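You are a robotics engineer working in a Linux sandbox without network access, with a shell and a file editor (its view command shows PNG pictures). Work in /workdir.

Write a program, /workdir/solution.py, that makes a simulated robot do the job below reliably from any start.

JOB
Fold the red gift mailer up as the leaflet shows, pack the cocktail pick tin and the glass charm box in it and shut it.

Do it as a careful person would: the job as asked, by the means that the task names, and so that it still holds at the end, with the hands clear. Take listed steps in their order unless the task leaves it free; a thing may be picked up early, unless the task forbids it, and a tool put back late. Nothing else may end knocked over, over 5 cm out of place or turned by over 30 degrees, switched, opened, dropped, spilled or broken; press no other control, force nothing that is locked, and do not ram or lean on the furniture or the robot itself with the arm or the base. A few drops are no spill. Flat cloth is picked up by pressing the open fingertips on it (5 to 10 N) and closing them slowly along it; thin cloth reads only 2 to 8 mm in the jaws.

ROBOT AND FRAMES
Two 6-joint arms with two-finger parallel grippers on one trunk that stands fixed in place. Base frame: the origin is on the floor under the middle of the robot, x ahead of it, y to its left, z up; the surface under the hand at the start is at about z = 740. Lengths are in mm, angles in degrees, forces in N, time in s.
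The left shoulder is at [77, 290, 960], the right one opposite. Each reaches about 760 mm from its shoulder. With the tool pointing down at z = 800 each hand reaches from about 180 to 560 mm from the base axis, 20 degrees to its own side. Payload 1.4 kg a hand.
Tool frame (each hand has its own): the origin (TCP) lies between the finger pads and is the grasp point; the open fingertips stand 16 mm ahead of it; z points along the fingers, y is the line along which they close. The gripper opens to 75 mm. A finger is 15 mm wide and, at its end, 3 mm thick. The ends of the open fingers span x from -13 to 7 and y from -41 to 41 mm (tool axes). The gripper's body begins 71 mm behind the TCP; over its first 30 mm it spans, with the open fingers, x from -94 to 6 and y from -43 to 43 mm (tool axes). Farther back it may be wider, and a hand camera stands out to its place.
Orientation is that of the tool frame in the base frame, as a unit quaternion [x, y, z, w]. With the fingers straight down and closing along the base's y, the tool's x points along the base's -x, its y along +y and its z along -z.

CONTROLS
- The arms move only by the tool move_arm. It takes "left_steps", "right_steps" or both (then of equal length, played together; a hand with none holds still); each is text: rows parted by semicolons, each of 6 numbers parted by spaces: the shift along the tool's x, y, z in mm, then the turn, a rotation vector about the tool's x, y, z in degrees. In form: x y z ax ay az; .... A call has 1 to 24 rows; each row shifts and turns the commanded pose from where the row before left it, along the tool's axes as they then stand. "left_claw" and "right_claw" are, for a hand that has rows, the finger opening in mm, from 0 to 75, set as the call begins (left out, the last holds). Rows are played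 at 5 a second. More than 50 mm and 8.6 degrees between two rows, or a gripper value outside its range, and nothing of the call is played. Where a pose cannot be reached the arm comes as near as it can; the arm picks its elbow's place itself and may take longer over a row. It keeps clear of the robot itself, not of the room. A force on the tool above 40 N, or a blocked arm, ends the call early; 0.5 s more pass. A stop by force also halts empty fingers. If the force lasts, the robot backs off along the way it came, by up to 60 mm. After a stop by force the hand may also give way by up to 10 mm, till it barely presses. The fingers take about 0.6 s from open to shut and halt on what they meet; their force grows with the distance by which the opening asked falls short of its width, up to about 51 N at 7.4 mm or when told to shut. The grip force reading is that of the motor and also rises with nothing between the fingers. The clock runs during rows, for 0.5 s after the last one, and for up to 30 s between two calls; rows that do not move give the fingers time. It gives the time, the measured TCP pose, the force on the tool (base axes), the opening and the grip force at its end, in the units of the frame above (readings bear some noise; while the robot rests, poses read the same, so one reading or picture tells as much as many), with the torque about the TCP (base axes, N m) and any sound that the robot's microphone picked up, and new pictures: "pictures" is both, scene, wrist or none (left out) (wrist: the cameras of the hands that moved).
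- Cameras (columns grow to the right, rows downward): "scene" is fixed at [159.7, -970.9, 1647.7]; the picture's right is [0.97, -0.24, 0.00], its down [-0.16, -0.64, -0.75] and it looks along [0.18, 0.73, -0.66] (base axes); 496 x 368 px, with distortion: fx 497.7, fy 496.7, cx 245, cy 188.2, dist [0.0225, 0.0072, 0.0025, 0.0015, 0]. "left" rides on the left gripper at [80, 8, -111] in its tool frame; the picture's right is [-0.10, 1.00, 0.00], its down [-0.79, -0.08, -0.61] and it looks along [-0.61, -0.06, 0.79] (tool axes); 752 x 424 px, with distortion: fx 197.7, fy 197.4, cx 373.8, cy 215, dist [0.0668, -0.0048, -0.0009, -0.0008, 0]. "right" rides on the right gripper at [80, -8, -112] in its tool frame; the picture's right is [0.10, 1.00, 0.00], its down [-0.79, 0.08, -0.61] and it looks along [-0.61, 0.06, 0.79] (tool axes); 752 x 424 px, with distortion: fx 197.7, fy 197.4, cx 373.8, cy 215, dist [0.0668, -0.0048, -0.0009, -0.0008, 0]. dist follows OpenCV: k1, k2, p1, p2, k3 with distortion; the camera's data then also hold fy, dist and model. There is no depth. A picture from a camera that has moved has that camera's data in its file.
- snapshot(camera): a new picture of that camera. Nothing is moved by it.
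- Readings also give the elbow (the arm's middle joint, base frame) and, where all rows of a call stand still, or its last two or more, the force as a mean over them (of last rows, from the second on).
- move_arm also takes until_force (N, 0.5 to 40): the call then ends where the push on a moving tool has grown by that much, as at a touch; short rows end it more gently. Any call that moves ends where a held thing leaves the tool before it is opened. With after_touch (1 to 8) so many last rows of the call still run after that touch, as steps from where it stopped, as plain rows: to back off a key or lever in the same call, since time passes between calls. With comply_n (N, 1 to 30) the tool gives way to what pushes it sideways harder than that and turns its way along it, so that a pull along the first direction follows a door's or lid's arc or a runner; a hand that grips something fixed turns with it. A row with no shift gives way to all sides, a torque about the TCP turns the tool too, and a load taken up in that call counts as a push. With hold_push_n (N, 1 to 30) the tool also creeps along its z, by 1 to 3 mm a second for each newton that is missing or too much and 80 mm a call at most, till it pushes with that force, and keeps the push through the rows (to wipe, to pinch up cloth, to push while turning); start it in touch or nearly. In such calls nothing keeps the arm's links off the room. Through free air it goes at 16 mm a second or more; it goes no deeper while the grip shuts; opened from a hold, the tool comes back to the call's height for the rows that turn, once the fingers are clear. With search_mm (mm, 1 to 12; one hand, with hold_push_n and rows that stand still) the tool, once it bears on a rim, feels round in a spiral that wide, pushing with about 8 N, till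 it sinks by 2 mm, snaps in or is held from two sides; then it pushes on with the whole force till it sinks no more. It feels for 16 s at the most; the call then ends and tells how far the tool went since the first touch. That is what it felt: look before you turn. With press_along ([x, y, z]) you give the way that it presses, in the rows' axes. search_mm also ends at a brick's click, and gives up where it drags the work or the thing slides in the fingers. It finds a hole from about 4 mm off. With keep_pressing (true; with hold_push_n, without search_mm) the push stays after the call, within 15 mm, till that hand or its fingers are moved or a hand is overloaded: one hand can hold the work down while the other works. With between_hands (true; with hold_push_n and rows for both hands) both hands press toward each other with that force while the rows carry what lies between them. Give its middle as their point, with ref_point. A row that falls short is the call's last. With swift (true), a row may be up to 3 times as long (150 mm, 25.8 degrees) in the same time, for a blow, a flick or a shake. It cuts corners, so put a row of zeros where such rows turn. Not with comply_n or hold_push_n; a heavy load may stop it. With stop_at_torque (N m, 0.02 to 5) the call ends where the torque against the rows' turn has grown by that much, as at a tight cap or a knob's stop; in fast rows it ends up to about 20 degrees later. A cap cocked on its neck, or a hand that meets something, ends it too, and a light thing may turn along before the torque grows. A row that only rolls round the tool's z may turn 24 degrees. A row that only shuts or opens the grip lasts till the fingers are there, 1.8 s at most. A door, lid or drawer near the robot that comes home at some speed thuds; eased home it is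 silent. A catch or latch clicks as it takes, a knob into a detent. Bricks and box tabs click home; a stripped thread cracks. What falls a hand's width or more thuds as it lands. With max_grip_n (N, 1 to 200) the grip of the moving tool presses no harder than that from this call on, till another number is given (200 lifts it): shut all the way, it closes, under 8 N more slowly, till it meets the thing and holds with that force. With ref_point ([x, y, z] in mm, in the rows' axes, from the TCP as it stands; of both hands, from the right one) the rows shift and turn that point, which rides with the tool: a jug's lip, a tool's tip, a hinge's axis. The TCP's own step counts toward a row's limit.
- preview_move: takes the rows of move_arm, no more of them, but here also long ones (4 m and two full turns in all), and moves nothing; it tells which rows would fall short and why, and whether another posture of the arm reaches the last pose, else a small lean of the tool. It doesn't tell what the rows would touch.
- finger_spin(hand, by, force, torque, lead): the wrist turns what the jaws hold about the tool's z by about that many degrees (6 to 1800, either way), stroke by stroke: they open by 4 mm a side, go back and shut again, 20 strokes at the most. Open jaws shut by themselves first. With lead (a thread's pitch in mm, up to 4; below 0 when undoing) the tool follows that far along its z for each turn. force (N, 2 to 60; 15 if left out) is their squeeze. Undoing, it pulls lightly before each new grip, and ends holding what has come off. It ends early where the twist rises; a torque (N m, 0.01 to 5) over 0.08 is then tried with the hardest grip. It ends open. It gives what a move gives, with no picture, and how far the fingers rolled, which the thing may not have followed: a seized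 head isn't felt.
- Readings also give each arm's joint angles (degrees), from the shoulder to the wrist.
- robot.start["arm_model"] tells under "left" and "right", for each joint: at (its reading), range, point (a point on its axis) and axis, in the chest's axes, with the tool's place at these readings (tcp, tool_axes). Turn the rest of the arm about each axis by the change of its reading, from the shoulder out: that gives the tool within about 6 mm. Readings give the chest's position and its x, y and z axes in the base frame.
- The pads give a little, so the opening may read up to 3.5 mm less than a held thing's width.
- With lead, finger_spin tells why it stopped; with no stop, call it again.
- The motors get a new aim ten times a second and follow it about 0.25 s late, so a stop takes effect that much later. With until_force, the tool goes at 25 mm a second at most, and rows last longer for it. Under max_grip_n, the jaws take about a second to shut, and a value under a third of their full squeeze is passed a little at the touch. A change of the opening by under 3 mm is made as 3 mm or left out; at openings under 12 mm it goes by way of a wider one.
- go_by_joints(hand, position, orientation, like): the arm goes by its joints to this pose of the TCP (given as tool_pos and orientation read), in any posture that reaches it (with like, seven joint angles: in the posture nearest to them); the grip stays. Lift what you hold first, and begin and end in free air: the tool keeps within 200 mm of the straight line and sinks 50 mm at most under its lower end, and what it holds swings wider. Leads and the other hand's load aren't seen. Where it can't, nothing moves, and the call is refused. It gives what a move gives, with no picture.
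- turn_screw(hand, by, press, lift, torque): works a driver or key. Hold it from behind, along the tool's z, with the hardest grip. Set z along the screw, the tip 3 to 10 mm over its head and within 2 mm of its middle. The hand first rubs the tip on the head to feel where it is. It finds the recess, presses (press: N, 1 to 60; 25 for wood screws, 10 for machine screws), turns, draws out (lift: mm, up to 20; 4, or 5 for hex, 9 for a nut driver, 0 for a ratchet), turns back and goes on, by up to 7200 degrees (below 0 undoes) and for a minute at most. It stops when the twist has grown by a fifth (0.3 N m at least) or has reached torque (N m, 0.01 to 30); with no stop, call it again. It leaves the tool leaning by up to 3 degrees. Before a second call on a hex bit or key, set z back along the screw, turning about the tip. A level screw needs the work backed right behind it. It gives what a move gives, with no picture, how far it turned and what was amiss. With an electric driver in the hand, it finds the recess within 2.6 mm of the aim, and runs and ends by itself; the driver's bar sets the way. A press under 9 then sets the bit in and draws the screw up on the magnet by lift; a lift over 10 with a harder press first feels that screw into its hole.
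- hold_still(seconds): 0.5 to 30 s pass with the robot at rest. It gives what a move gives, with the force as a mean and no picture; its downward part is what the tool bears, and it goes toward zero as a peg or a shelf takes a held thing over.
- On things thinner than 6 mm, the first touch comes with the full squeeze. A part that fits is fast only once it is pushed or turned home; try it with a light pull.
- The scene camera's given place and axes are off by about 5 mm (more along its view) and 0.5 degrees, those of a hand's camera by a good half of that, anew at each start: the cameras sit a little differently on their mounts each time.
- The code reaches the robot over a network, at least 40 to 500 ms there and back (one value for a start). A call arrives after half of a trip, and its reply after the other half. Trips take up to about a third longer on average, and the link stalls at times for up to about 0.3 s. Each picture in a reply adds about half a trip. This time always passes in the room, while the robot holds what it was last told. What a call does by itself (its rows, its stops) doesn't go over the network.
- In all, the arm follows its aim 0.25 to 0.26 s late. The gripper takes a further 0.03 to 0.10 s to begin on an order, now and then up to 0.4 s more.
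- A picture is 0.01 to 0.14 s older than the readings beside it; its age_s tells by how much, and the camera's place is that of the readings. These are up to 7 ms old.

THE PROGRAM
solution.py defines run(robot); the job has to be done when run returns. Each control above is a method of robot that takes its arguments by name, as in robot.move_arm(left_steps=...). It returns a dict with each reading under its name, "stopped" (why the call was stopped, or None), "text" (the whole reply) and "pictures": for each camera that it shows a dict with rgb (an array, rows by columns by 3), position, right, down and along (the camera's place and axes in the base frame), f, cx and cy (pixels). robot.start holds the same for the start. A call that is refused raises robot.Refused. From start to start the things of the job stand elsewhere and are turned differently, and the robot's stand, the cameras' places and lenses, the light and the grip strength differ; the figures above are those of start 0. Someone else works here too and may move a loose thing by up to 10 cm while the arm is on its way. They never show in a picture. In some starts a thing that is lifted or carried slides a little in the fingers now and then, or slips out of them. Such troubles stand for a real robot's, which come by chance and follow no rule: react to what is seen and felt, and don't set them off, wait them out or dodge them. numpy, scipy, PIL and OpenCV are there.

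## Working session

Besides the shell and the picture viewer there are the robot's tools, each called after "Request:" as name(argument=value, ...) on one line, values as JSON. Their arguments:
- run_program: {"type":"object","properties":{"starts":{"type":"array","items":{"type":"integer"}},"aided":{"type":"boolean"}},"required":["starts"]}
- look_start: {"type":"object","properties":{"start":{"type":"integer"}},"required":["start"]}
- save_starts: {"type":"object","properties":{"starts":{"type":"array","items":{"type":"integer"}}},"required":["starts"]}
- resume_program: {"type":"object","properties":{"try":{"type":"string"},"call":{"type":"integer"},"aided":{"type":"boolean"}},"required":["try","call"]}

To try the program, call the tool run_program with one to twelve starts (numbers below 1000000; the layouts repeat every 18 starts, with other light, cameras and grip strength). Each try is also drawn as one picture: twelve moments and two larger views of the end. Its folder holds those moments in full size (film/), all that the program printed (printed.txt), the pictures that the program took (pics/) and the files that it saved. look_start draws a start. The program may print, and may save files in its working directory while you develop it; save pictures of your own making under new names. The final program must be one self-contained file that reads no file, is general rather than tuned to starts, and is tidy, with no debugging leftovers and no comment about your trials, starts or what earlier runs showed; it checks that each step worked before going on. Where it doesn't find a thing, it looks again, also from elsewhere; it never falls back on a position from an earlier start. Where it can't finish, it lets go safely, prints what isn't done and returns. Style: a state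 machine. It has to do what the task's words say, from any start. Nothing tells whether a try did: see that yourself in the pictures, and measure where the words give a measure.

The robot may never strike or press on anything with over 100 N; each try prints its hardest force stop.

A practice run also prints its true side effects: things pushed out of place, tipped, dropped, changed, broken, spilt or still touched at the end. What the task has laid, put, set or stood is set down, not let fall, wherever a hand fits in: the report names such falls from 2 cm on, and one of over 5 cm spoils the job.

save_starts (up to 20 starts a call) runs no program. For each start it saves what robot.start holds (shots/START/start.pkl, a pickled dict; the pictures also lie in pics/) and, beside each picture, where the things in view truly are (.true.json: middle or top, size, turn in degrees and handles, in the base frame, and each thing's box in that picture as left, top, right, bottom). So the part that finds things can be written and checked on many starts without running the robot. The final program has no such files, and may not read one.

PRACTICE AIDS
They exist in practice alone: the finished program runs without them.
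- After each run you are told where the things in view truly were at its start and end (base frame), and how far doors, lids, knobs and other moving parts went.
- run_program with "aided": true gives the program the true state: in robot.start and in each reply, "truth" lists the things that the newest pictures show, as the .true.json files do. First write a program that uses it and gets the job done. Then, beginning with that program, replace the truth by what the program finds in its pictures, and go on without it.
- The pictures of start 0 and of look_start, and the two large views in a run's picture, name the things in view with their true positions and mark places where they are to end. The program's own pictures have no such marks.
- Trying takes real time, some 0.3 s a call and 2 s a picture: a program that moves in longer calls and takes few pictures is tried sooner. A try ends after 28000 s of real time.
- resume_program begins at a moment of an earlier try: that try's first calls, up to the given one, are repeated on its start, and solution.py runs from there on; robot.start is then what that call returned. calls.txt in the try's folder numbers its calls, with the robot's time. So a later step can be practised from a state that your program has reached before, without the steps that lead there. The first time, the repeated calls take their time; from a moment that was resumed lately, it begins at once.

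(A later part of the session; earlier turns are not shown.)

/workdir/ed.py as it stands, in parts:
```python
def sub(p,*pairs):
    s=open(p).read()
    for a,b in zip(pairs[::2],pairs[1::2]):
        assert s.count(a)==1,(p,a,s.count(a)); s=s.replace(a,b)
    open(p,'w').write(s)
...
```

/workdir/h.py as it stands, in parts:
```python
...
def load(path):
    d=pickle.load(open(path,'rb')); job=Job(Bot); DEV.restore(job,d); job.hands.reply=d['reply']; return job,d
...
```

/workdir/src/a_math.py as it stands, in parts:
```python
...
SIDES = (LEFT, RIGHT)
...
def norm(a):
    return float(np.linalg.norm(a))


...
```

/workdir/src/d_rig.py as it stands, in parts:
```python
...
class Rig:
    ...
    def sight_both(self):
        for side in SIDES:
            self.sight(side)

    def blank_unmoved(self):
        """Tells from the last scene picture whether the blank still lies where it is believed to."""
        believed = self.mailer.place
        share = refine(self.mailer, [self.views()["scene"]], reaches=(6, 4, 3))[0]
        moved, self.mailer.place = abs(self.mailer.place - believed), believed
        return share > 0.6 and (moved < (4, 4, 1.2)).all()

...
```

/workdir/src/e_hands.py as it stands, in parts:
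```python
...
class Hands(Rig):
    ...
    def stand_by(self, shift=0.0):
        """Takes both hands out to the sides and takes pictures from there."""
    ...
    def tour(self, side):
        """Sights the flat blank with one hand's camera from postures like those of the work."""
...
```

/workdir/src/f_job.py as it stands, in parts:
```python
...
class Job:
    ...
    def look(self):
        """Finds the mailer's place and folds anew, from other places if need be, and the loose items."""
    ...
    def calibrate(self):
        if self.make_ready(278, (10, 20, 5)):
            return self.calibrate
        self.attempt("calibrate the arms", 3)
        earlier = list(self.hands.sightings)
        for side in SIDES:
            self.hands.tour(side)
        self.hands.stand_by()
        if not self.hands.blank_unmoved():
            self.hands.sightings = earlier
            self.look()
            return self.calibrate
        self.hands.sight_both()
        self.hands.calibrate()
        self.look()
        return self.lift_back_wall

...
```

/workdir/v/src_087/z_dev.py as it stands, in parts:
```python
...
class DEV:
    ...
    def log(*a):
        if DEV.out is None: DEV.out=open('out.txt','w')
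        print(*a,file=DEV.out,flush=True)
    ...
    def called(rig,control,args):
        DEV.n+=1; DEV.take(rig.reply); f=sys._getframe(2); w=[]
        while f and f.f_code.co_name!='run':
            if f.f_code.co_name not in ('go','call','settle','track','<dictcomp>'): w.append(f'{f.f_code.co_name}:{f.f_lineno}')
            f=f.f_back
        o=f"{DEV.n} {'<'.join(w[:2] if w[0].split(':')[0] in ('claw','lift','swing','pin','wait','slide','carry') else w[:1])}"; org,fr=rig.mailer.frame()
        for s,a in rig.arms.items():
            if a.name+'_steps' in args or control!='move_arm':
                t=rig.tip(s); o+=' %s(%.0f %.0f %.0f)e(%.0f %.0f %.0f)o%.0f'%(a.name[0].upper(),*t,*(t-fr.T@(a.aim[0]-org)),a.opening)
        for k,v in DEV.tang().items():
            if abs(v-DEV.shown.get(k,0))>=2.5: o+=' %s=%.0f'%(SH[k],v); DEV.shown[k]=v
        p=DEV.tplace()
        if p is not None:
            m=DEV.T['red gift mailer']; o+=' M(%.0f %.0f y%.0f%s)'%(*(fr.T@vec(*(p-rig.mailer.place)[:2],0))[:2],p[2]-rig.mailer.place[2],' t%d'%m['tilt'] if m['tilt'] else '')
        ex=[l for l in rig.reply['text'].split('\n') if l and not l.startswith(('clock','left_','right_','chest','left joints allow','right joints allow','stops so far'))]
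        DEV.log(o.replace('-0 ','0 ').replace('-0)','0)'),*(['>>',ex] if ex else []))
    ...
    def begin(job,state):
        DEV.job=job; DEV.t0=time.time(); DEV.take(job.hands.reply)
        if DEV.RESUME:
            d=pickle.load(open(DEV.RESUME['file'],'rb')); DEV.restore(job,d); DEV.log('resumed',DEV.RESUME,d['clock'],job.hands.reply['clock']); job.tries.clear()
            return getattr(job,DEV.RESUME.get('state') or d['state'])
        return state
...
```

```bash
cd /workdir && cat src/c_vision.py; cat build.py
```

```text
# ------------------------------------------------------------------ vision

class View:
    """A picture with its camera's place, and the solids of the robot that may hide things in it.

    doubt tells how far off the camera may be: along the base axes (mm) and about them (degrees).
    """

    def __init__(self, picture, axes, eye, doubt, solids):
        self.lens = {key: picture[key] for key in ("f", "fy", "cx", "cy", "dist")}
        self.axes, self.eye, self.doubt = axes, eye, np.repeat(doubt, 3)
        r, g, b = cv2.GaussianBlur(picture["rgb"].astype(np.float32), (0, 0), 0.7).transpose(2, 0, 1)
        self.chroma = np.minimum(r - g, r - 2 * g + b)
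        self.redness = self.chroma / (r + 10)
        self.bluish = b > 1.08 * g
        self.shades = np.log(r + 20), 0.6 * np.log(g + 20)
        self.hidden = np.zeros(r.shape, np.uint8)
        for solid in solids:
            ahead = self.in_front(solid)
            if ahead.sum() > 2:
                cv2.fillConvexPoly(self.hidden, cv2.convexHull(np.int32(self.project(solid[ahead]))), 1)
        self.evidence = {"red": np.clip((self.redness - 0.3) / 0.08, -1, 1)}
        blueness, greenness = (b - np.maximum(r, g)) / (b + 10), (g - r) / (g + 10)
        lettering = np.ones((int(np.clip(3400 / (eye[2] - TABLE), 4, 14)) | 1,) * 2)
        for colour, shade in (("green", np.minimum(greenness - 0.04, greenness - blueness)),
                              ("blue", np.minimum(blueness - 0.08, blueness - greenness + 0.05))):
            self.evidence["red"][shade > 0.08] = 0
            self.evidence[colour] = np.clip(cv2.morphologyEx(shade, cv2.MORPH_CLOSE, lettering) / 0.06, -0.1, 1)
        for shade in self.evidence.values():
            shade[(self.hidden > 0) & (shade < 0)] = 0
        red, disc = self.evidence["red"], cv2.getStructuringElement(cv2.MORPH_ELLIPSE, (3, 3))
        self.clear_red = np.maximum(cv2.erode(red, disc), 0) + np.minimum(cv2.dilate(red, disc), 0)

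    def in_front(self, points):
        local = (points - self.eye) @ self.axes
        return local[..., 2] > 0.3 * np.linalg.norm(local, axis=-1)

    def project(self, points):
        local = (points - self.eye) @ self.axes
        depth = np.maximum(local[..., 2], 0.3 * np.hypot(local[..., 0], local[..., 1]) + 1e-6)
        x, y = local[..., 0] / depth, local[..., 1] / depth
        k1, k2, p1, p2, k3 = self.lens["dist"]
        r2 = np.minimum(x * x + y * y, 6)
        gain = 1 + k1 * r2 + k2 * r2 ** 2 + k3 * r2 ** 3
        return np.stack([
            self.lens["f"] * (x * gain + 2 * p1 * x * y + p2 * (r2 + 2 * x * x)) + self.lens["cx"],
            self.lens["fy"] * (y * gain + 2 * p2 * x * y + p1 * (r2 + 2 * y * y)) + self.lens["cy"]], -1)

    def pixel_size(self, thing):
        return norm(vec(*thing.place[:2], TABLE) - self.eye) / self.lens["f"]

    def silhouette(self, thing):
        outlines = thing.outlines(self.eye)
        ends = np.cumsum([len(outline) for outline in outlines])[:-1]
        return filled(self.hidden.shape, np.split(self.project(np.vstack(outlines)), ends))

    def table_map(self, colour, xs, ys):
        """The evidence of a colour, laid out on a grid on the table."""
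        grid = np.stack(np.broadcast_arrays(xs[None], ys[:, None], TABLE), -1)
        pixels = self.project(grid).astype(np.float32)
        return cv2.remap(self.evidence[colour], pixels, None, cv2.INTER_LINEAR) * self.in_front(grid)

    def edges(self, mailer):
        """The outlines' pixels, their normals and spacing, and which are to show on the silhouette or within it."""
        points, placed = np.vstack(mailer.outlines(self.eye)), mailer.panels()
        outward = np.vstack([SAMPLES[name][1] @ placed[name][0].T for name in PANELS])
        along = np.vstack([np.cross(Z, SAMPLES[name][1]) @ placed[name][0].T for name in PANELS])
        pixels = self.project(points)
        tangent = self.project(points + along) - pixels
        spacing = np.linalg.norm(tangent, axis=1)
        normal = tangent[:, ::-1] * (1, -1) / (spacing[:, None] + 1e-9)
        normal *= np.sign(((self.project(points + outward) - pixels) * normal).sum(1))[:, None]
        across = np.cross(points - self.eye, along)
        across *= np.sign((across * outward).sum(1, keepdims=True)) / (np.linalg.norm(across, axis=1)[:, None] + 1e-9)
        across *= 2.5 * self.pixel_size(mailer)
        before, own, beyond = (mailer.cast(self.eye, points + side * across) for side in (-1, 0, 1))
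        shown = self.in_front(points) & (spacing > 0.05) & (own > -3)
        return pixels, normal, spacing, shown & np.isinf(beyond), shown & np.isfinite(before + beyond) & (
            before + beyond > 15)

    def find_edges(self, mailer, reach):
        """Pairs points of the mailer's outlines with the nearest borders of red, or of shade within the red."""
        pixels, normal, spacing, outer, inner = self.edges(mailer)
        free = outer | inner
        pixels, normal, spacing, outer = pixels[free], normal[free], spacing[free], outer[free]

        def sample(image, offsets, order=1):
            at = pixels[:, None] + offsets[..., None] * normal[:, None]
            return map_coordinates(image, [at[..., 1], at[..., 0]], order=order, mode="nearest")

        steps = np.arange(-reach - 1, reach + 1.1, 0.5)
        drop, *changes = (profile[:, :-4] - profile[:, 4:]
                          for profile in (sample(image, steps) for image in (self.chroma, *self.shades)))
        drop = np.where(outer[:, None], drop, np.hypot(*changes))
        best = (drop * (1 - np.where(outer, 0.3, 0.6)[:, None] * abs(steps[2:-2]) / reach)).argmax(1)
        peak = np.clip(best, 1, drop.shape[1] - 2)
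        a, b, c = (drop[np.arange(len(peak)), peak + i] for i in (-1, 0, 1))
        offset = steps[peak + 2] + np.clip(0.25 * (a - c) / np.minimum(a - 2 * b + c, -1e-6), -0.5, 0.5)
        found = pixels + offset[:, None] * normal
        across = offset[:, None] + vec(-2, 2.5)
        redness = sample(self.redness, across)
        open_to_view = ((found > 4) & (found < vec(*self.hidden.shape[::-1]) - 5)).all(1)
        open_to_view &= ~sample(self.hidden, across, 0).any(1)
        good = open_to_view & (best == peak) & np.where(outer, (redness[:, 0] > 0.3) & (redness[:, 1] < 0.27),
                                                        (b > 0.09) & (redness.max(1) > 0.3))
        weight = np.minimum(1, 1.25 * spacing) * np.where(outer, 1, 0.5)
        return np.flatnonzero(free)[good], found[good], normal[good], weight[good], weight[open_to_view].sum()


def filled(shape, polygons):
    mask = np.zeros(shape, np.uint8)
    for polygon in polygons:
        cv2.fillPoly(mask, [np.int32(np.round(polygon * 16))], 1, shift=4)
    return mask


def search(thing, views, colour, span, turns, step, radius, pull=0.0):
    """Moves the thing to where it covers most of its colour, its first face counting double.

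    Returns the share of it that is seen there.
    """
    half, shifts = int(radius / step), int(span / step)
    grid = np.arange(-half - shifts, half + shifts + 1) * step
    start = thing.place.copy()
    maps = [view.table_map(colour, start[0] + grid, start[1] + grid) for view in views]
    offsets = np.arange(-shifts, shifts + 1) * step
    best = (-np.inf, 0, start)
    for turn in turns:
        thing.place = start + (0, 0, turn)
        total, shares = -pull * (np.hypot(offsets[None], offsets[:, None]) + abs(turn)), []
        for view, seen in zip(views, maps):
            eye = view.eye
            shadows = [eye[:2] + (p[:, :2] - eye[:2]) * (eye[2] - TABLE) / np.maximum(eye[2] - p[:, 2:], 20)
                       for p in thing.outlines(eye)]
            shadows = [(shadow - start[:2]) / step + half for shadow in shadows]
            shape = filled((2 * half + 1,) * 2, shadows) + filled((2 * half + 1,) * 2, shadows[:1])
            shares.append(cv2.matchTemplate(seen, shape.astype(np.float32), cv2.TM_CCORR) / max(shape.sum(), 1))
            total = total + shares[-1]
        i, j = np.unravel_index(total.argmax(), total.shape)
        if total[i, j] > best[0]:
            best = total[i, j], max(share[i, j] for share in shares), start + (offsets[j], offsets[i], turn)
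    thing.place = best[2]
    return best[1]


def agreement(mailer, views):
    """How well the pictures bear the belief out: by the red that it covers and by the edges that show."""
    score = 0.0
    for view in views:
        *_, weights, total = view.find_edges(mailer, 2)
        area = view.clear_red[view.silhouette(mailer) > 0].sum() * view.pixel_size(mailer) ** 2
        score += weights.sum() - total / 2 + area / 100
    return score


def scan(mailer, views, crease):
    """Gives a crease the angle that fits best, if that fits clearly better than the believed one. Tells if so."""
    believed, scores = mailer.angle[crease], {}
    for angle in (believed, *range(0, 103, 6)):
        mailer.angle[crease] = angle
        scores[angle] = agreement(mailer, views) - 14 * (angle != believed)
    mailer.angle[crease] = max(scores, key=scores.get)
    return mailer.angle[crease] != believed


def refine(mailer, views, creases=(), reaches=(8, 5, 3), place_doubt=10.0):
    """Least squares on the silhouette: the mailer's place, the given creases, and the cameras within their doubt.

    Returns the share of the silhouette that lies on a border of red, and the information on the unknowns.
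    """
    creases = list(dict.fromkeys(creases))
    first = 3 + len(creases)
    doubt = np.concatenate([[place_doubt] * 3, [3.0] * len(creases), *(np.r_[view.doubt, 0.2] for view in views)])
    moved = np.zeros(len(doubt))
    for reach in reaches:
        matches = [view.find_edges(mailer, reach) for view in views]
        for _ in range(2):
            info, pull, placed = np.diag(doubt ** -2.0), moved / doubt ** 2, mailer.panels()
            on_border = 0
            for k, (view, (good, found, normal, weight, _)) in enumerate(zip(views, matches)):
                points = np.vstack(mailer.outlines(view.eye))[good]
                pixels, column = view.project(points), first + 7 * k
                slope = np.stack([((view.project(points + 0.1 * e) - pixels) * normal).sum(1) * 10
                                  for e in np.eye(3)], 1)
                jacobian = np.zeros((len(points), len(doubt)))
                jacobian[:, :2] = slope[:, :2]
                jacobian[:, 2] = np.radians(np.cross(points - mailer.frame()[0], slope)[:, 2])
                for i, crease in enumerate(creases):
                    (axes, origin), (_, point, axis, _) = placed[crease], PANELS[crease]
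                    torque = np.cross(points - origin - axes @ vec(*point, 0), slope) @ (axes @ vec(*axis, 0))
                    jacobian[:, 3 + i] = np.radians(torque) * CARRIED[crease][good]
                jacobian[:, column:column + 3] = -slope
                jacobian[:, column + 3:column + 6] = -np.radians(np.cross(points - view.eye, slope))
                jacobian[:, column + 6] = 1
                error = ((pixels - found) * normal).sum(1) + moved[column + 6]
                on_border += weight @ (abs(error) < 1.5)
                weight = weight / (1 + (error / (0.25 * reach)) ** 2)
                info += jacobian.T @ (weight[:, None] * jacobian)
                pull += jacobian.T @ (weight * error)
            step = -np.linalg.solve(info, pull)
            moved += step
            mailer.place = mailer.place + step[:3]
            for crease, change in zip(creases, step[3:]):
                mailer.angle[crease] += change
            for view, change in zip(views, step[first:].reshape(-1, 7)):
                view.eye, view.axes = view.eye + change[:3], rotation(change[3:6]) @ view.axes
    return on_border / max(40, sum(match[4] for match in matches)), info


def find_mailer(mailer, pictures, outcomes):
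    """Finds the mailer's place and folds. outcomes are sets of angles that it may have now, the likeliest first.

    Returns the share of its edges that show.
    """
    fits = []
    for outcome in outcomes:
        trial, views = copy.deepcopy(mailer), [copy.copy(view) for view in pictures]
        trial.angle.update(outcome)
        search(trial, views, "red", 120, range(-30, 31, 5), 4, 300, pull=0.001)
        loose = [crease for crease in ("back", "front") if trial.angle[crease] > 3]
        loose += [crease for crease in outcome if 3 < trial.angle[crease] < 78]
        refine(trial, views, loose)
        fits.append((agreement(trial, views) - 10 * bool(fits), trial, views, loose))
    _, trial, views, loose = max(fits, key=lambda fit: fit[0])
    for doubtful in (dict.fromkeys(itertools.chain(*outcomes)), CREASES):
        for _ in range(3):
            changed = [crease for crease in doubtful if scan(trial, views, crease)]
            loose += changed
            share = refine(trial, views, loose)[0]
            if not changed:
                break
        if share > 0.7:
            break
    mailer.place = trial.place
    mailer.angle.update(trial.angle)
    return share


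def share_in_box(item, floor, mailer, views):
    """How much of an item's top shows over a floor in the box, where the shade leaves little of its colour."""
    origin, frame = mailer.frame()
    grid = vec(*itertools.product(range(-80, 81, 4), range(-50, 51, 4), [floor + item.size[2]]))
    points, shows = origin + grid @ frame.T, np.zeros(len(grid), bool)
    for view in views:
        pixels = view.project(points)
        seen = view.in_front(points) & (mailer.cast(view.eye, points) > 0)
        seen &= ((pixels > 0) & (pixels < vec(*view.hidden.shape[::-1]) - 1)).all(1)
        at = tuple(np.int32(np.round(pixels[seen])).T[::-1])
        shows[seen] |= (view.redness[at] < 0.15) & (view.bluish[at] == (item.colour == "blue")) & (view.hidden[at] == 0)
    return 16 * shows.sum() / item.size[:2].prod()


def find_item(item, views, span):
    """Looks for an item within span of its believed place; tells whether it is seen."""
    believed = item.place.copy()
    search(item, views, item.colour, span, range(-90, 90, 15), 5, 100)
    share = search(item, views, item.colour, 9, np.arange(-10, 11, 2.0), 1.5, 100)
    if share < 0.45:
        item.place = believed
    return share >= 0.45

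"""build.py [final | key=value ...]"""
import sys,glob
final='final' in sys.argv; out=''
for f in sorted(glob.glob('/workdir/src/[a-f]_*.py')): out+=open(f).read().rstrip('\n')+'\n\n\n'
if final: out='\n'.join(l for l in out.split('\n') if not l.endswith('#D')).rstrip('\n')+'\n'
else:
    out+=open('/workdir/src/z_dev.py').read(); a=dict(x.split('=',1) for x in sys.argv[1:])
    if 'from' in a:
        r,n=a.pop('from').split(':'); out+=f"DEV.RESUME=dict(file={(glob.glob(f'/workdir/runs/{r}/st_{n}.pkl')+glob.glob(f'/workdir/runs/{r}/look_{n}.pkl'))[0]!r},state={a.pop('state',None)!r})\n"
    if 'stop' in a: out+=f"DEV.STOP={a.pop('stop')!r}\n"
    if 'extra' in a: out+=open(a.pop('extra')).read()
    for k,v in a.items(): out+=f'DEV.{k.upper()}={v}\n'
open('/workdir/solution.py','w').write(out); compile(out,'solution','exec'); print(out.count('\n'),'lines')
```

```bash
cd /workdir && cat ed.py s.sh r.sh t44.py t36.py dry2.py h.py; ls runs | tail -20
```

```text
def sub(p,*pairs):
    s=open(p).read()
    for a,b in zip(pairs[::2],pairs[1::2]):
        assert s.count(a)==1,(p,a,s.count(a)); s=s.replace(a,b)
    open(p,'w').write(s)
def between(p,a,b):
    s=open(p).read(); i=s.index(a); return s[i:s.index(b,i)] if b else s[i:]
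A,B,C,D,H,J=['/workdir/src/'+x+'.py' for x in 'a_math b_card c_vision d_rig e_hands f_job'.split()]
# s.sh RUNGLOB : states, looks, troubles
for d in runs/$1*; do echo "#### $d"; grep -E '===|LOOK|item|OVERR|>>|Trace|Error' $d/out.txt | sed 's/ real=[0-9]*//' | cut -c1-${2:-200}; done
# r.sh RUN FROM TO : call lines
awk -v a=$2 -v b=$3 '{n=($1=="===")?$2:$1; if (n ~ /^[0-9]+$/) c=n+0; if (c>=a && c<=b) print}' runs/$1*/out.txt | cut -c1-${4:-220}
from h import *
from multiprocessing import Pool
def one(run):
    o={0:[],1:[]}; L=looks(run)
    for p in L[:3]+L[3::5]:
        job,d=load(p)
        if d['kind']!='look': continue
        views=list(job.hands.views().values())
        for k,it in enumerate(job.items):
            t=d['T'].get(it.name)
            if it in job.packed or not t or abs(t['centre'][1])<150: continue
            it.place=vec(400,0,0)
            ok=find_item(it,views,600)
            sh=search(it, views, it.colour, 2, [0], 1.5, 100)
            e=norm(it.place[:2]-t['centre'][:2])
            # best decoy: hide the true one
            w=[copy.copy(v) for v in views]; real=copy.deepcopy(it); real.size=real.size+(40,40,10)
            for v in w: v.evidence=dict(v.evidence); v.evidence[it.colour]=v.evidence[it.colour]*(cv2.dilate(v.silhouette(real),np.ones((5,5)))==0)
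            dec=copy.deepcopy(it); dec.place=vec(400,0,0); sd=search(dec,w,it.colour,600,range(-90,90,30),5,100)
            o[k].append((sh if ok else 0,e,sd,dec.place[:2].round(),tag(p)))
    s=run
    for k in o:
        if o[k]:
            m=max(o[k],key=lambda x:x[2]); s+=' | min share %.2f max err %3.0f decoy %.2f %s'%(min(x[0] for x in o[k]),max(x[1] for x in o[k]),m[2],(m[3],m[4].split(':')[1]) if m[2]>.35 else '')
    return s
R=[r.split('/')[-1] for r in sorted(glob.glob('runs/08[378]_start*')) if len(looks(r.split('/')[-1]))>5]
with Pool(os.cpu_count()) as P:
    for s in P.imap(one,R): print(s)
exec(open('dry2.py').read())
d=Dry(); m=d.mailer; m.place=vec(400,0,-90); d.card(fw=90,bw=89,lfe=90,lbe=90,rfe=90,rbe=90,low=90,row=90,lwt=90,rwt=90,liw=90,riw=90); d.stand_by()
for pl in [(400,350,90),(455,500,-90),(435,428,-89),(486,500,-88),(495,467,14),(520,560,30),(300,330,10),(400,-350,90),(314,-351,0),(350,-388,-126),(432,-363,69),(250,-420,80),(540,-380,0)]:
    it=Item('t','g',(115,42,18)); it.place=vec(*pl); d.width=42; g=d.grasp_of(it)
    if g[1]: d.stage(lambda:d.park(it),99,0,label=f'park {pl} {g}')
    else: d.stage(lambda:d.stow(it,12,2.5),99,0,label=f'stow {pl} {g}')
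d.width=None
for sh in (60,-50,85,50,-40,80,120,160): d.stage(lambda:d.stand_by(sh),99,0,label=f'standby {sh}')
d.card(tf=13); d.stage(d.tuck_wings,1,1,dict(l=50,tf=19,llw=88,rlw=88))
d.stage(d.tuck_flap,1,1,dict(l=90,tf=90))
d.card(l=48,tf=62); d.stage(d.tuck_flap,1,1,dict(l=90,tf=90),label='retry')
d.card(l=68,tf=42); d.stage(d.tuck_flap,1,1,dict(l=90,tf=90),label='retry outside')
d.card(l=24,tf=62); d.stage(lambda:d.lower_lid(24,True),1,1,dict(l=48),label='lower')
d.card(l=18,tf=56,llw=45,rlw=45); d.stage(d.tuck_wings,1,1,dict(l=50,llw=88,rlw=88),label='wings again')
d.card(l=76,tf=100); d.stage(lambda:d.push_lid_home(76,[(120, -15, 140), (4, -15, 115)]),0,1,dict(l=90,tf=90),label='press')
"""Dry run of the new Hands: perfect tracking; prints tight clearances."""
import sys,types,pickle,glob
O={}; exec(open('plan.py').read(),O)
for f in sorted(glob.glob('src/[a-f]_*.py')): exec(compile(open(f).read(),f,'exec'))
exec(compile(open('src/z_dev.py').read(),'z','exec'))
DEV.log=lambda *a:None; DEV.item=lambda *a:None
LAB=np.array(['B']*18+['C']*12+['F']*(2*len(O['FV']))+['W']*7)
INV={v:k for k,v in SH.items()}
def find_item(*a): return True
class Dry(Hands):
    def __init__(s,i=10):
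        s.start=pickle.load(open(f'shots/{i}/start.pkl','rb')); Hands.__init__(s,types.SimpleNamespace(start=s.start),Mailer()); s.recs=[]; s.width=None
    def call(s,c,**a):
        for sd,arm in s.arms.items():
            arm.opening=a.get(arm.name+'_claw',arm.opening)
            if arm.opening==0: arm.opening=s.width or 2
        s.reply=dict(stopped=None,text='',pictures={})
    def tip(s,side,finger=0.0):
        o,fr=s.mailer.frame(); p,R,_=s.arms[side].aim; return fr.T@(p+finger*R[:,1]-o)
    def views(s,*a): return {LEFT:None,RIGHT:None}
    def sight(s,side): pass
    def go(s,ways,claws=None,stride=35,twist=7.5,**kw):
        o,fr=s.mailer.frame(); tr={}
        s.call('x',**{NAME[k]+'_claw':v for k,v in (claws or {}).items()})
        for side,arm in s.arms.items():
            w=ways.get(side,[]); t=tr[side]=[arm.aim]
            for p1,R1,F1 in arm.with_wide_turns_split([(o+fr@(st.at-st.finger*st.axes[:,1]),fr@st.axes,fr@st.force) for st in (w if isinstance(w,list) else [w])]):
                p,R,F=t[-1]; r=rotvec(R.T@R1)
                k=max(1,int(np.ceil(max(norm(p1-p)/stride,norm(r)/twist,norm(F1-F)/2.5)-.05)))
                t+=[(p+(p1-p)*i/k,R@rotation(r*i/k),F+(F1-F)*i/k) for i in range(1,k+1)]
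            arm.aim=t[-1]
        f=sys._getframe(1); w=[]
        while f and len(w)<2:
            if f.f_code.co_name not in ('<module>','settle','track','stage','<lambda>'): w.append(f'{f.f_code.co_name}:{f.f_lineno}')
            f=f.f_back
        s.recs.append(('<'.join(w),tr,s.mailer.place.copy(),{k:a.opening for k,a in s.arms.items()}))
    def card(s,**k):
        for a,v in k.items(): s.mailer.angle['base' if a=='base' else INV[a]]=v
    def old(s): return {SH[k]:v for k,v in s.mailer.angle.items() if k in SH}
    def stage(s,fn,head=2,tail=2,end={},label='',quiet=False):
        s.recs=[]; c0=s.old(); fn(); s.card(**end); c1=s.old(); s.stand_by(); n=len(s.recs); out=[]
        for j,(w,tr,pl,op) in enumerate(s.recs):
            card=c1 if j>=n-1-tail else c0 if j<head else None; bad={}; H={}; m=max(map(len,tr.values())); Q=rotation(pl[2]*Z); o=vec(*pl[:2],740)
            def put(k,v,lim,i):
                if v<lim and v<bad.get(k,(99,))[0]: bad[k]=(v,i)
            for i in range(m):
                for sd in SIDES:
                    if i<len(tr[sd]):
                        p,R,F=tr[sd][i]; h=NAME[sd][0]; H[sd]=x=O['Hand'](NAME[sd],Q.T@(p-o),Q.T@R,op[sd],0,Q.T@F,X=pl[0],Y=pl[1],yaw=pl[2])
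                        if len(tr[sd])==1: continue
                        put(h+'J%d'%x.j,x.jm,12,i); put(h+':plate',x.plate,20,i); put(h+':table',x.table,5,i)
                        cw=x.cv@Q.T+o; put(h+':leaf',((575+(cw[:,2]-740)*.6-cw[:,0])*.857-x.rv).min(),15,i)
                        if card is not None:
                            cv,r=x.cv,x.rv
                            for part in 'FBCW':
                                x.cv,x.rv=cv[LAB==part],r[LAB==part]
                                for k,v in x.card(card,skip=20 if part=='F' else 0).items(): put(f'{h}{part}:{k}',v,10 if part!='F' else 3,i)
                put('apart',O['apart'](H[LEFT],H[RIGHT]),20,i)
            if bad: out.append(f'  {j}/{n-1} {w} '+' '.join(f'{k}={v:.0f}@{i}/{m-1}' for k,(v,i) in bad.items()))
        if out or not quiet: print('##',label or s.recs[0][0]); print('\n'.join(out)) if out else None
"""offline harness for looks"""
import pickle,glob,sys,re,os,numpy as np,cv2
src=''
for f in sorted(glob.glob('/workdir/src/[a-f]_*.py')): src+=open(f).read()+'\n\n'
src+=open('/workdir/src/z_dev.py').read()
exec(compile(src,'sol','exec'))
START=pickle.load(open('/workdir/shots/0/start.pkl','rb'))
class Bot:
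    start=START
    class Refused(Exception): pass
def load(path):
    d=pickle.load(open(path,'rb')); job=Job(Bot); DEV.restore(job,d); job.hands.reply=d['reply']; return job,d
def looks(pat):
    o=[]
    for r in sorted(glob.glob('/workdir/runs/'+pat)): o+=sorted(glob.glob(r+'/look_*.pkl'),key=lambda p:int(re.findall(r'\d+',p)[-1]))
    return o
def tag(p): return p.split('/')[-2].replace('start','')+':'+re.findall(r'\d+',p)[-1]
def draw(job,d,views,scale=2,size=(330,260),raw=False):
    out=[]
    for k,v in views.items():
        img=d['reply']['pictures'][NAME.get(k,k)]['rgb'][...,::-1].copy(); s=scale*(2 if k=='scene' else 1)
        c=v.project(job.mailer.frame()[0]+40*Z); M=np.array([[s,0,size[0]*scale/2-s*c[0]],[0,s,size[1]*scale/2-s*c[1]]])
        img[cv2.morphologyEx(v.hidden,cv2.MORPH_GRADIENT,np.ones((2,2),np.uint8))>0]=(255,0,255)
        im=cv2.warpAffine(img,M,(size[0]*scale,size[1]*scale),flags=cv2.INTER_CUBIC)
        if not raw:
            for o in job.mailer.outlines(v.eye):
                cv2.polylines(im,[np.int32((v.project(o)*s+M[:,2])*16)],True,(255,255,0),1,cv2.LINE_AA,4)
        out.append(im)
    return np.hstack(out)
from scipy.optimize import least_squares
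def _centres():
    C={}
    for k,(p,_,_,o) in PANELS.items():
        o=np.array(o,float); C[k]=(o.min(0)+o.max(0))/2
    return C
CEN=_centres()
def truth(d):
    """complete truth: place, angles (fresh ones, the others fitted to the centres of fresh parts)"""
    T=d['T']; m=Mailer(); t=T.get('red gift mailer')
    if t is None: return None
    m.place=vec(*t['centre'][:2],t['yaw']); fresh=[k for k,n in TN.items() if n in T and T[n]['n']==d['n']]
    for k,n in TN.items(): m.angle[k]=T[n]['now'] if n in T else 0.0
    m.angle['base']=float(t['tilt']) if t['tilt']>4 else 0.0
    free=[k for k in TN if k not in fresh and any(hangs_on(f,k) for f in fresh)]
    old=vec(*[m.angle[k] for k in free])
    def res(x):
        for k,v in zip(free,x): m.angle[k]=v
        P=m.panels(); return np.concatenate([P[k][0]@vec(*CEN[k],0)+P[k][1]-T[TN[k]]['centre'] for k in fresh]+[0.02*(x-old)])
    if free and not m.angle['base']:
        x=least_squares(res,old).x; x=np.where(abs(x-old)<3,old,x); res(x)
    m.sure=set(fresh+free); m.fresh=t['n']==d['n']
    return m
087_start21
087_start22
087_start23
087_start24
087_start25
087_start26
087_start27
087_start28
087_start29
088_start30
088_start31
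088_start32
088_start33
088_start34
088_start35
088_start36
088_start38
088_start39
088_start43
088_start44
```

```bash
cd /workdir && sh r.sh 088_start33 401 480 200; echo; sh r.sh 088_start44 447 500 200
```

```text
401 play:759 L(-244 -25 151)e(1 1 1)o75 R(249 -31 151)e(4 3 1)o75 M(8 -12 y-1)
  LOOK True est fw=91 bw=92 l=48 tf=20 err [13.4  7.8  1.4]  
=== 401 tuck_wings t=936 real=1570 [400.4   0.8 -88.6] fw=89 bw=91 l=48 tf=20 lfe=90 lbe=90 low=90 lwt=81 liw=99 llw=88 rfe=90 rbe=90 row=90 rwt=81 riw=98 rlw=88
=== 401 shut_lid t=936 real=1570 [400.4   0.8 -88.6] fw=89 bw=91 l=48 tf=20 lfe=90 lbe=90 low=90 lwt=81 liw=99 llw=88 rfe=90 rbe=90 row=90 rwt=81 riw=98 rlw=88
402 play:759 L(7 72 54)e(2 -1 3)o0 R(-9 -100 137)e(-1 0 1)o0 M(7 -14 y-1)
403 play:759 L(7 60 49)e(2 -3 -2)o0 R(-8 -87 138)e(0 -1 1)o0 M(7 -12 y-1)
404 play:759 L(7 60 49)e(2 -3 -2)o0 R(-7 -89 128)e(1 -1 2)o0 tf=30 M(8 -12 y-1)
405 play:759 L(6 60 49)e(1 -3 -2)o0 R(-8 -90 113)e(0 -2 0)o0 tf=46 M(7 -12 y-1)
406 play:759 L(6 62 50)e(1 -1 -1)o0 R(-7 -82 101)e(1 1 1)o0 tf=61 M(7 -12 y-1 t2)
407 play:759 L(6 62 49)e(1 -1 -2)o0 R(-7 -71 87)e(1 3 0)o0 tf=79 M(6 -12 y-1 t3)
408 play:759 L(6 61 51)e(1 -2 0)o0 R(-9 -59 76)e(-1 2 1)o0 l=45 tf=96 M(5 -11 y-2 t1)
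409 play:759 L(8 62 51)e(3 -1 0)o0 R(-10 -101 116)e(-2 2 3)o0 tf=48 M(5 -10 y-1)
410 play:759 R(4 -94 179)e(-1 1 4)o0 M(5 -10 y-1)
411 play:759 R(4 -22 165)e(0 3 2)o58 M(5 -10 y-1)
412 play:759 L(8 59 53)e(3 -4 2)o0 R(0 -20 151)e(0 4 3)o58 tf=56 M(4 -14 y-2)
413 play:759 L(8 59 53)e(3 -4 2)o0 R(2 -17 142)e(2 3 3)o58 tf=76 M(4 -14 y-2)
414 play:759 L(8 59 53)e(3 -4 2)o0 R(1 -18 131)e(1 -3 -1)o58 l=50 tf=90 M(4 -14 y-2)
415 play:759 L(7 64 53)e(2 1 2)o0 R(-4 -13 126)e(-4 -5 0)o58 tf=92 M(1 -7 y-4)
416 play:759 L(7 69 52)e(2 6 1)o0 R(-9 -8 125)e(-9 -1 5)o58 l=53 M(-2 -1 y-7)
417 play:759 L(7 70 52)e(2 7 1)o0 R(-9 -10 117)e(-9 0 5)o58 l=58 tf=99 M(-2 -1 y-6)
418 play:759 L(7 70 52)e(2 7 1)o0 R(-8 -11 110)e(-8 3 7)o58 l=60 M(-2 -1 y-6)
419 play:759 L(6 69 52)e(1 6 1)o0 R(-4 -19 86)e(-4 -2 -4)o58 l=67 tf=95 M(1 -1 y-3)
420 play:759 L(5 67 52)e(0 4 1)o0 R(6 -21 76)e(6 0 -3)o58 l=71 tf=92 M(5 -5 y1)
421 play:759 L(4 67 54)e(-1 4 3)o0 R(7 -23 70)e(7 1 -3)o58 l=79 tf=79 M(5 -5 y1)
422 play:759 L(6 65 55)e(1 2 4)o0 R(9 -28 68)e(2 3 -1)o75 tf=61 M(6 -8 y1)
423 play:759 L(-170 60 135)e(0 0 0)o0 M(6 -8 y1)
424 play:759 R(9 -53 61)e(5 2 -1)o74 l=86 tf=51 M(7 -26 y-1)
425 play:759 R(11 -50 61)e(2 3 0)o74 tf=46 M(7 -26 y-1)
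426 play:759 R(11 -49 61)e(0 1 1)o74 tf=42 M(7 -26 y-1)
427 play:759 R(8 -47 133)e(-3 2 2)o74 l=69 tf=46 M(7 -26 y-1)
428 play:759 L(-244 -23 152)e(1 1 2)o74 R(249 -34 150)e(5 2 0)o74 M(7 -26 y-1)
  LOOK True est fw=91 bw=91 l=71 tf=42 err [12.6  7.7  0.7]  
=== 428 shut_lid t=987 real=1660 [387.6   0.7 -89.3] fw=91 bw=91 l=69 tf=46 lfe=90 lbe=90 low=90 lwt=81 liw=99 llw=89 rfe=90 rbe=90 row=90 rwt=81 riw=98 rlw=89
429 play:759 L(8 73 53)e(3 0 2)o0 R(-9 -118 62)e(-1 0 1)o0 M(8 -13 y-1)
430 play:759 L(6 62 49)e(1 -1 -2)o0 R(-9 -104 62)e(-1 0 0)o0 M(8 -12 y-1)
431 play:759 L(7 52 51)e(2 -11 0)o0 R(-12 -73 82)e(-4 18 9)o0 l=48 tf=93 M(3 -24 y-4 t4)
432 play:759 L(7 54 51)e(2 -9 0)o0 R(-13 -68 88)e(-5 8 6)o0 M(3 -24 y-4 t7)
433 play:759 L(7 56 50)e(2 -7 -1)o0 R(-12 -62 78)e(-4 -2 3)o0 tf=100 M(3 -20 y-3 t4)
434 play:759 L(8 62 51)e(3 -1 0)o0 R(-10 -118 66)e(-2 0 3)o0 tf=57 M(5 -11 y-4)
435 play:759 R(3 -96 180)e(-2 -1 5)o0 M(5 -11 y-4)
436 play:759 R(2 -22 168)e(-2 3 5)o58 M(5 -11 y-4)
437 play:759 L(7 57 52)e(2 -6 1)o0 R(0 -20 149)e(0 3 2)o58 M(5 -16 y-4)
438 play:759 L(7 57 52)e(2 -6 1)o0 R(0 -17 144)e(0 3 5)o58 tf=67 M(5 -16 y-4)
439 play:759 L(8 59 52)e(3 -4 1)o0 R(-2 -18 132)e(-2 -4 0)o58 l=56 tf=78 M(4 -15 y-4 t1)
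440 play:759 L(7 64 51)e(2 1 0)o0 R(-3 -15 125)e(-3 -6 -1)o58 l=59 M(3 -9 y-5)
441 play:759 L(6 68 51)e(1 5 0)o0 R(-2 -13 118)e(-2 -6 -2)o58 l=62 tf=85 M(3 -5 y-3)
442 play:759 L(5 71 51)e(0 8 0)o0 R(-2 -13 111)e(-2 -3 -1)o58 l=66 M(3 -1 y-2)
443 play:759 L(5 71 51)e(0 8 0)o0 R(2 -16 96)e(2 -3 -7)o58 l=74 M(5 -1 y0)
444 play:759 L(3 69 52)e(-2 6 1)o0 R(10 -19 82)e(10 -2 -9)o58 l=79 tf=81 M(8 -2 y5)
445 play:759 L(3 69 52)e(-2 6 1)o0 R(10 -20 73)e(10 1 -5)o58 l=82 tf=76 M(8 -2 y5)
446 play:759 L(2 67 52)e(-3 4 1)o0 R(8 -22 68)e(8 1 -5)o58 tf=72 M(7 -4 y4)
447 play:759 L(4 65 54)e(-1 2 3)o0 R(11 -26 66)e(2 5 -1)o75 tf=58 M(8 -8 y4)
448 play:759 L(-171 60 135)e(-1 0 0)o0 M(8 -8 y4)
449 play:759 R(11 -55 61)e(7 0 -1)o75 l=86 tf=51 M(8 -24 y-1)
450 play:759 R(13 -52 61)e(2 3 0)o75 M(8 -24 y-1)
451 play:759 R(13 -51 61)e(0 1 0)o75 tf=44 M(8 -24 y-1)
452 play:759 R(10 -49 137)e(-3 2 5)o75 l=69 M(8 -24 y-1)
453 play:759 L(-244 -26 151)e(1 1 1)o75 R(248 -31 149)e(3 1 -1)o75 M(8 -24 y-1)
  LOOK True est fw=91 bw=91 l=71 tf=42 err [12.3  6.9  1.4]  
=== 453 shut_lid t=1037 real=1753 [376.3  -1.1 -88.6] fw=91 bw=91 l=69 tf=46 lfe=90 lbe=90 low=90 lwt=81 liw=99 llw=89 rfe=90 rbe=90 row=90 rwt=82 riw=98 rlw=89
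454 play:759 L(8 73 55)e(3 0 4)o0 R(-11 -119 62)e(-3 -1 1)o0 M(7 -12 y-1)
455 play:759 L(7 62 50)e(2 -1 -1)o0 R(-8 -104 61)e(0 0 0)o0 tf=48 M(7 -12 y-1)
456 play:759 L(7 51 51)e(2 -12 0)o0 R(-12 -73 81)e(-4 18 8)o0 l=48 tf=96 M(3 -24 y-3 t4)
457 play:759 L(7 52 51)e(2 -11 0)o0 R(-13 -69 89)e(-5 7 7)o0 M(3 -25 y-3 t7)
458 play:759 L(7 55 49)e(2 -8 -2)o0 R(-13 -61 77)e(-5 0 2)o0 tf=103 M(2 -20 y-3 t3)
459 play:759 L(9 61 51)e(4 -2 0)o0 R(-10 -118 66)e(-2 0 3)o0 tf=58 M(5 -11 y-2)
460 play:759 R(4 -96 179)e(-1 -1 4)o0 M(5 -11 y-2)
461 play:759 R(3 -21 168)e(-1 4 5)o58 M(5 -11 y-2)
462 play:759 L(8 58 51)e(3 -5 0)o0 R(1 -19 147)e(1 4 0)o58 M(5 -14 y-2)
463 play:759 L(9 58 51)e(4 -5 0)o0 R(1 -17 142)e(1 3 4)o58 tf=69 M(5 -15 y-2)
464 play:759 L(8 58 51)e(3 -5 0)o0 R(-1 -19 131)e(-1 -4 -1)o58 l=54 tf=81 M(3 -14 y-3)
465 play:759 L(5 66 52)e(0 3 1)o0 R(-3 -14 126)e(-3 -5 -1)o58 l=58 M(1 -6 y-2)
466 play:759 L(6 70 52)e(1 7 1)o0 R(-5 -11 120)e(-5 -4 0)o58 l=61 tf=84 M(0 -1 y-4)
467 play:759 L(6 70 52)e(1 7 1)o0 R(-5 -13 113)e(-5 -3 1)o58 l=64 tf=88 M(0 -1 y-3)
468 play:759 L(5 71 52)e(0 8 1)o0 R(1 -17 96)e(1 -3 -7)o58 l=72 M(3 -1 y0)
469 play:759 L(4 69 52)e(-1 6 1)o0 R(10 -19 83)e(10 -2 -7)o58 l=77 tf=84 M(8 -3 y5)
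470 play:759 L(4 68 52)e(-1 5 1)o0 R(11 -21 73)e(11 0 -5)o58 l=81 tf=78 M(8 -3 y5)
471 play:759 L(3 65 52)e(-2 2 1)o0 R(9 -24 68)e(9 -1 -5)o58 tf=75 M(6 -5 y5)
472 play:759 L(6 63 53)e(1 0 2)o0 R(11 -27 65)e(2 6 -1)o75 tf=60 M(7 -8 y5)
473 play:759 L(-172 62 135)e(-2 2 0)o0 M(7 -8 y5)
474 play:759 R(11 -54 61)e(7 0 -1)o75 l=86 tf=53 M(8 -23 y2)
475 play:759 R(13 -51 61)e(2 3 0)o75 tf=49 M(8 -23 y2)
476 play:759 R(14 -50 62)e(1 1 1)o75 tf=45 M(8 -23 y2)
477 play:759 R(11 -47 136)e(-3 4 4)o75 l=70 tf=48 M(8 -23 y2)
478 play:759 L(-246 -24 150)e(0 1 0)o75 R(247 -34 150)e(4 2 0)o75 M(8 -23 y2)
  LOOK True est fw=91 bw=91 l=71 tf=45 err [12.   7.2  1. ]  
=== 478 shut_lid t=1088 real=1847 [365.   -2.8 -86. ] fw=91 bw=91 l=70 tf=48 lfe=90 lbe=90 low=90 lwt=81 liw=99 llw=89 rfe=90 rbe=90 row=90 rwt=82 riw=98 rlw=89
479 play:759 L(8 73 54)e(3 0 3)o0 R(-10 -118 59)e(-2 -1 1)o0 M(6 -12 y-1)
480 play:759 L(6 61 50)e(1 -2 -1)o0 R(-8 -103 57)e(0 0 -1)o0 M(6 -12 y-1)

447 play:759 L(-246 -37 150)e(0 2 0)o75 R(246 -21 152)e(2 5 2)o75 M(0 -4 y2)
  LOOK True est fw=91 bw=92 l=48 tf=20 err [ 5.4 -0.8 -0.1]  
=== 447 tuck_wings t=1124 real=1785 [403.4  -5.8 -90.1] fw=90 bw=91 l=49 tf=20 lfe=90 lbe=90 low=90 lwt=82 liw=98 llw=88 rfe=90 rbe=90 row=90 rwt=82 riw=97 rlw=88
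=== 447 shut_lid t=1124 real=1785 [403.4  -5.8 -90.1] fw=90 bw=91 l=49 tf=20 lfe=90 lbe=90 low=90 lwt=82 liw=98 llw=88 rfe=90 rbe=90 row=90 rwt=82 riw=97 rlw=88
448 play:759 L(7 73 52)e(2 0 1)o0 R(-10 -99 138)e(-2 1 2)o0 M(-1 -5 y0)
449 play:759 L(6 62 47)e(1 -1 -4)o0 R(-10 -86 139)e(-2 0 3)o0 M(-1 -2 y0)
450 play:759 L(6 59 47)e(1 -4 -4)o0 R(-9 -89 130)e(-1 0 5)o0 tf=30 M(-1 -2 y0)
451 play:759 L(6 59 48)e(1 -4 -3)o0 R(-7 -90 111)e(1 -2 -1)o0 tf=48 M(-1 -3 y0)
452 play:759 L(6 60 48)e(1 -3 -3)o0 R(-7 -81 100)e(1 2 1)o0 tf=64 M(-1 -3 y0 t2)
453 play:759 L(6 62 48)e(1 -1 -3)o0 R(-7 -70 88)e(1 5 2)o0 tf=80 M(-2 -2 y0 t3)
454 play:759 L(5 63 50)e(0 0 -1)o0 R(-8 -60 75)e(0 1 0)o0 tf=93 M(-3 0 y0 t2)
455 play:759 L(6 63 49)e(1 0 -2)o0 R(-10 -102 118)e(-2 2 4)o0 tf=47 M(-3 0 y1)
456 play:759 R(5 -95 178)e(0 0 3)o0 M(-3 0 y1)
457 play:759 R(6 -23 166)e(2 2 3)o58 M(-3 0 y1)
458 play:759 L(7 59 50)e(2 -4 -1)o0 R(3 -20 151)e(3 3 3)o58 M(-2 -3 y0)
459 play:759 L(7 59 50)e(2 -4 -1)o0 R(4 -18 141)e(4 2 2)o58 tf=69 M(-2 -3 y0)
460 play:759 L(7 60 50)e(2 -3 -1)o0 R(1 -20 129)e(1 -6 -3)o58 l=54 tf=76 M(-4 -2 y-1)
461 play:759 L(4 67 51)e(-1 4 0)o0 R(-5 -14 125)e(-5 -5 -1)o58 tf=82 M(-10 5 y-3)
462 play:759 L(5 70 52)e(0 7 1)o0 R(-7 -9 123)e(-7 -2 3)o58 tf=86 M(-11 10 y-4)
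463 play:759 L(6 72 53)e(1 9 2)o0 R(-7 -11 116)e(-7 0 4)o58 l=60 tf=90 M(-11 11 y-4)
464 play:759 L(6 71 53)e(1 8 2)o0 R(-2 -16 96)e(-2 -2 -7)o58 l=70 tf=88 M(-8 10 y-1)
465 play:759 L(5 69 53)e(0 6 2)o0 R(11 -20 80)e(11 -3 -10)o58 l=77 tf=81 M(-1 8 y5)
466 play:759 L(5 69 53)e(0 6 2)o0 R(12 -21 73)e(12 0 -5)o58 l=80 tf=77 M(-1 7 y6)
467 play:759 L(4 67 52)e(-1 4 1)o0 R(10 -24 69)e(10 0 -4)o58 tf=69 M(-2 6 y5)
468 play:759 L(5 65 53)e(0 2 2)o0 R(13 -30 68)e(3 3 1)o75 tf=52 M(0 1 y5)
469 play:759 L(-172 62 133)e(-2 2 -2)o0 M(0 1 y5)
470 play:759 R(11 -53 62)e(7 2 0)o75 l=86 tf=46 M(0 -14 y2)
471 play:759 R(13 -50 62)e(2 2 1)o75 tf=41 M(0 -14 y2)
472 play:759 R(13 -50 63)e(0 0 0)o75 M(0 -14 y2)
473 play:759 R(10 -45 138)e(-3 5 6)o75 l=69 M(0 -14 y2)
474 play:759 L(-246 -32 150)e(2 2 0)o75 R(244 -29 150)e(1 4 0)o75 M(0 -14 y2)
  LOOK True est fw=90 bw=91 l=70 tf=38 err [ 4.4 -0.4 -0.1]  
=== 474 shut_lid t=1182 real=1888 [393.4  -6.4 -88.1] fw=90 bw=91 l=69 tf=41 lfe=90 lbe=90 low=90 lwt=82 liw=98 llw=89 rfe=90 rbe=90 row=90 rwt=82 riw=97 rlw=89
475 play:759 L(6 75 53)e(1 2 2)o0 R(-9 -120 67)e(-1 0 2)o0 M(-1 -4 y0)
476 play:759 L(6 61 46)e(1 -2 -5)o0 R(-8 -106 67)e(0 -1 3)o0 M(-1 -3 y0)
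477 play:759 L(6 54 46)e(1 -9 -5)o0 R(-7 -85 76)e(1 15 8)o0 l=53 tf=80 M(-1 -9 y0 t1)
478 play:759 L(6 53 47)e(1 -10 -4)o0 R(-12 -77 82)e(-4 13 7)o0 tf=86 M(-3 -12 y-2 t5)
479 play:759 L(6 54 47)e(1 -9 -4)o0 R(-12 -76 85)e(-4 0 3)o0 M(-3 -12 y-2 t5)
480 play:759 L(6 57 48)e(1 -6 -3)o0 R(-10 -65 77)e(-2 -4 2)o0 tf=95 M(-3 -9 y-1 t5)
481 play:759 L(9 64 50)e(4 1 -1)o0 R(-8 -116 71)e(0 1 3)o0 tf=52 M(0 2 y-1)
482 play:759 R(5 -94 177)e(0 1 2)o0 M(0 2 y-1)
483 play:759 R(5 -22 164)e(1 3 1)o58 M(0 2 y-1)
484 play:759 L(9 61 51)e(4 -2 0)o0 R(2 -19 149)e(2 5 1)o58 M(0 -1 y-1)
485 play:759 L(8 57 51)e(3 -6 0)o0 R(3 -16 143)e(3 4 4)o58 M(-2 -5 y-1)
486 play:759 L(8 58 51)e(3 -5 0)o0 R(1 -20 130)e(1 -5 -2)o58 l=60 tf=55 M(-3 -5 y-1)
487 play:759 L(6 63 51)e(1 0 0)o0 R(-5 -14 125)e(-5 -6 -1)o58 l=64 M(-6 1 y-4)
488 play:759 L(6 67 51)e(1 4 0)o0 R(-5 -10 122)e(-5 -3 2)o58 tf=52 M(-7 5 y-3)
489 play:759 L(5 68 51)e(0 5 0)o0 R(-3 -11 113)e(-3 -1 1)o58 l=72 M(-6 7 y-2)
490 play:759 L(1 47 49)e(-4 -16 -2)o0 R(10 3 103)e(10 17 0)o58 M(-8 -16 y-2)
491 play:759 L(2 50 50)e(-3 -13 -1)o0 R(6 0 98)e(6 18 8)o57 M(-8 -18 y-2)
492 play:759 L(5 57 51)e(0 -6 0)o0 R(2 -17 81)e(2 5 3)o57 l=84 M(-9 -31 y-6)
493 play:759 L(6 63 51)e(1 0 0)o0 R(0 -22 75)e(0 2 2)o57 M(-11 -37 y-8)
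494 play:759 L(7 62 51)e(2 -1 0)o0 R(-1 -23 77)e(-1 8 4)o75 tf=48 M(-11 -44 y-8)
495 play:759 L(-170 64 135)e(0 4 0)o0 M(-11 -44 y-8)
496 play:759 R(1 -45 76)e(-3 9 14)o75 l=87 tf=36 M(-8 -64 y-11)
497 play:759 R(1 -37 149)e(0 8 3)o75 l=70 tf=40 M(-8 -64 y-11)
498 play:759 L(-249 -20 151)e(0 2 1)o75 R(242 -33 150)e(1 5 0)o75 M(-8 -64 y-11)
  LOOK True est fw=91 bw=91 l=70 tf=38 err [ 5.2 -0.5  0.4]  
=== 498 shut_lid t=1234 real=1981 [334.2  -1.5 -98.6] fw=90 bw=91 l=70 tf=40 lfe=90 lbe=90 low=90 lwt=82 liw=98 llw=89 rfe=90 rbe=90 row=90 rwt=82 riw=97 rlw=89
499 play:759 L(-143 86 122)e(-148 13 71)o0 R(129 -106 102)e(137 14 38)o0 M(0 -5 y0) >> ["right hand out of reach, approached as far as the arm can: row 12 (row 12: the arm would meet the robot's body;
500 play:759 L(-141 87 123)e(2 1 0)o0 R(128 -103 105)e(-1 3 2)o0 M(0 -5 y0)
```

```bash
cd /workdir && cat > e1.py <<'EOF'
from ed import *
Z='/workdir/src/z_dev.py'
sub(Z,"('go','call','settle','track','<dictcomp>')","('go','play','call','settle','track','<dictcomp>')",
"d=pickle.load(open(DEV.RESUME['file'],'rb'));","d=min((pickle.load(open(f,'rb')) for f in DEV.RESUME['file']),key=lambda d:abs(d['clock']-job.hands.reply['clock'])+sum(norm(d['arms'][s]['pose'][0]-a.pose[0]) for s,a in job.hands.arms.items()));",
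"DEV.log('resumed',DEV.RESUME,d['clock']","DEV.log('resumed',d['n'],d['clock']")
sub('/workdir/build.py',"""r,n=a.pop('from').split(':'); out+=f"DEV.RESUME=dict(file={(glob.glob(f'/workdir/runs/{r}/st_{n}.pkl')+glob.glob(f'/workdir/runs/{r}/look_{n}.pkl'))[0]!r},""",
"""fs=[(glob.glob(f'/workdir/runs/{r}/st_{n}.pkl')+glob.glob(f'/workdir/runs/{r}/look_{n}.pkl'))[0] for r,n in (x.split(':') for x in a.pop('from').split(','))]; out+=f"DEV.RESUME=dict(file={fs!r},""")
sub(J,"""        earlier = list(self.hands.sightings)
        for side in SIDES:
            self.hands.tour(side)
        self.hands.stand_by()
        if not self.hands.blank_unmoved():
            self.hands.sightings = earlier
            self.look()
            return self.calibrate
        self.hands.sight_both()
""","""        earlier, place = list(self.hands.sightings), self.mailer.place
        for side in SIDES:
            self.hands.tour(side)
        self.look()
        if (abs(self.mailer.place - place) > (4, 4, 1.2)).any():
            self.hands.sightings = earlier
            return self.calibrate
        self.mailer.place = place
        self.hands.sight_both()
""")
EOF
python3 e1.py; grep -n "calibrate\|LOOK" runs/088_start39/out.txt | head -30 | cut -c1-220; nproc
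```

```text
7:  LOOK True est  err [-6.2 -2.1 -0.9]  
8:=== 2 calibrate t=5 real=10 [ 364.8   89.9 -125.9] 
26:  LOOK True est  err [-6.3 -1.5 -0.8]  
27:=== 17 calibrate t=35 real=46 [ 364.7   90.5 -125.8] 
39:  LOOK True est  err [-8.7 -0.2 -0.7]  
40:=== 28 calibrate t=56 real=80 [281.3  13.8 -95.7] 
47:  LOOK True est  err [-8.7  0.  -1.1]  
48:=== 34 calibrate t=70 real=98 [278.3   5.  -92.1] 
69:  LOOK True est  err [-9.1 -0.  -1.1]  
70:=== 46 calibrate t=103 real=136 [277.9   5.  -92.1] 
91:  LOOK True est  err [-9.1  0.1 -1.1]  
92:=== 58 calibrate t=136 real=167 [277.9   5.1 -92.1] 
113:  LOOK True est  err [-9.  -0.  -1.1]  
114:=== 70 calibrate t=169 real=199 [278.    5.  -92.1] 
2
```

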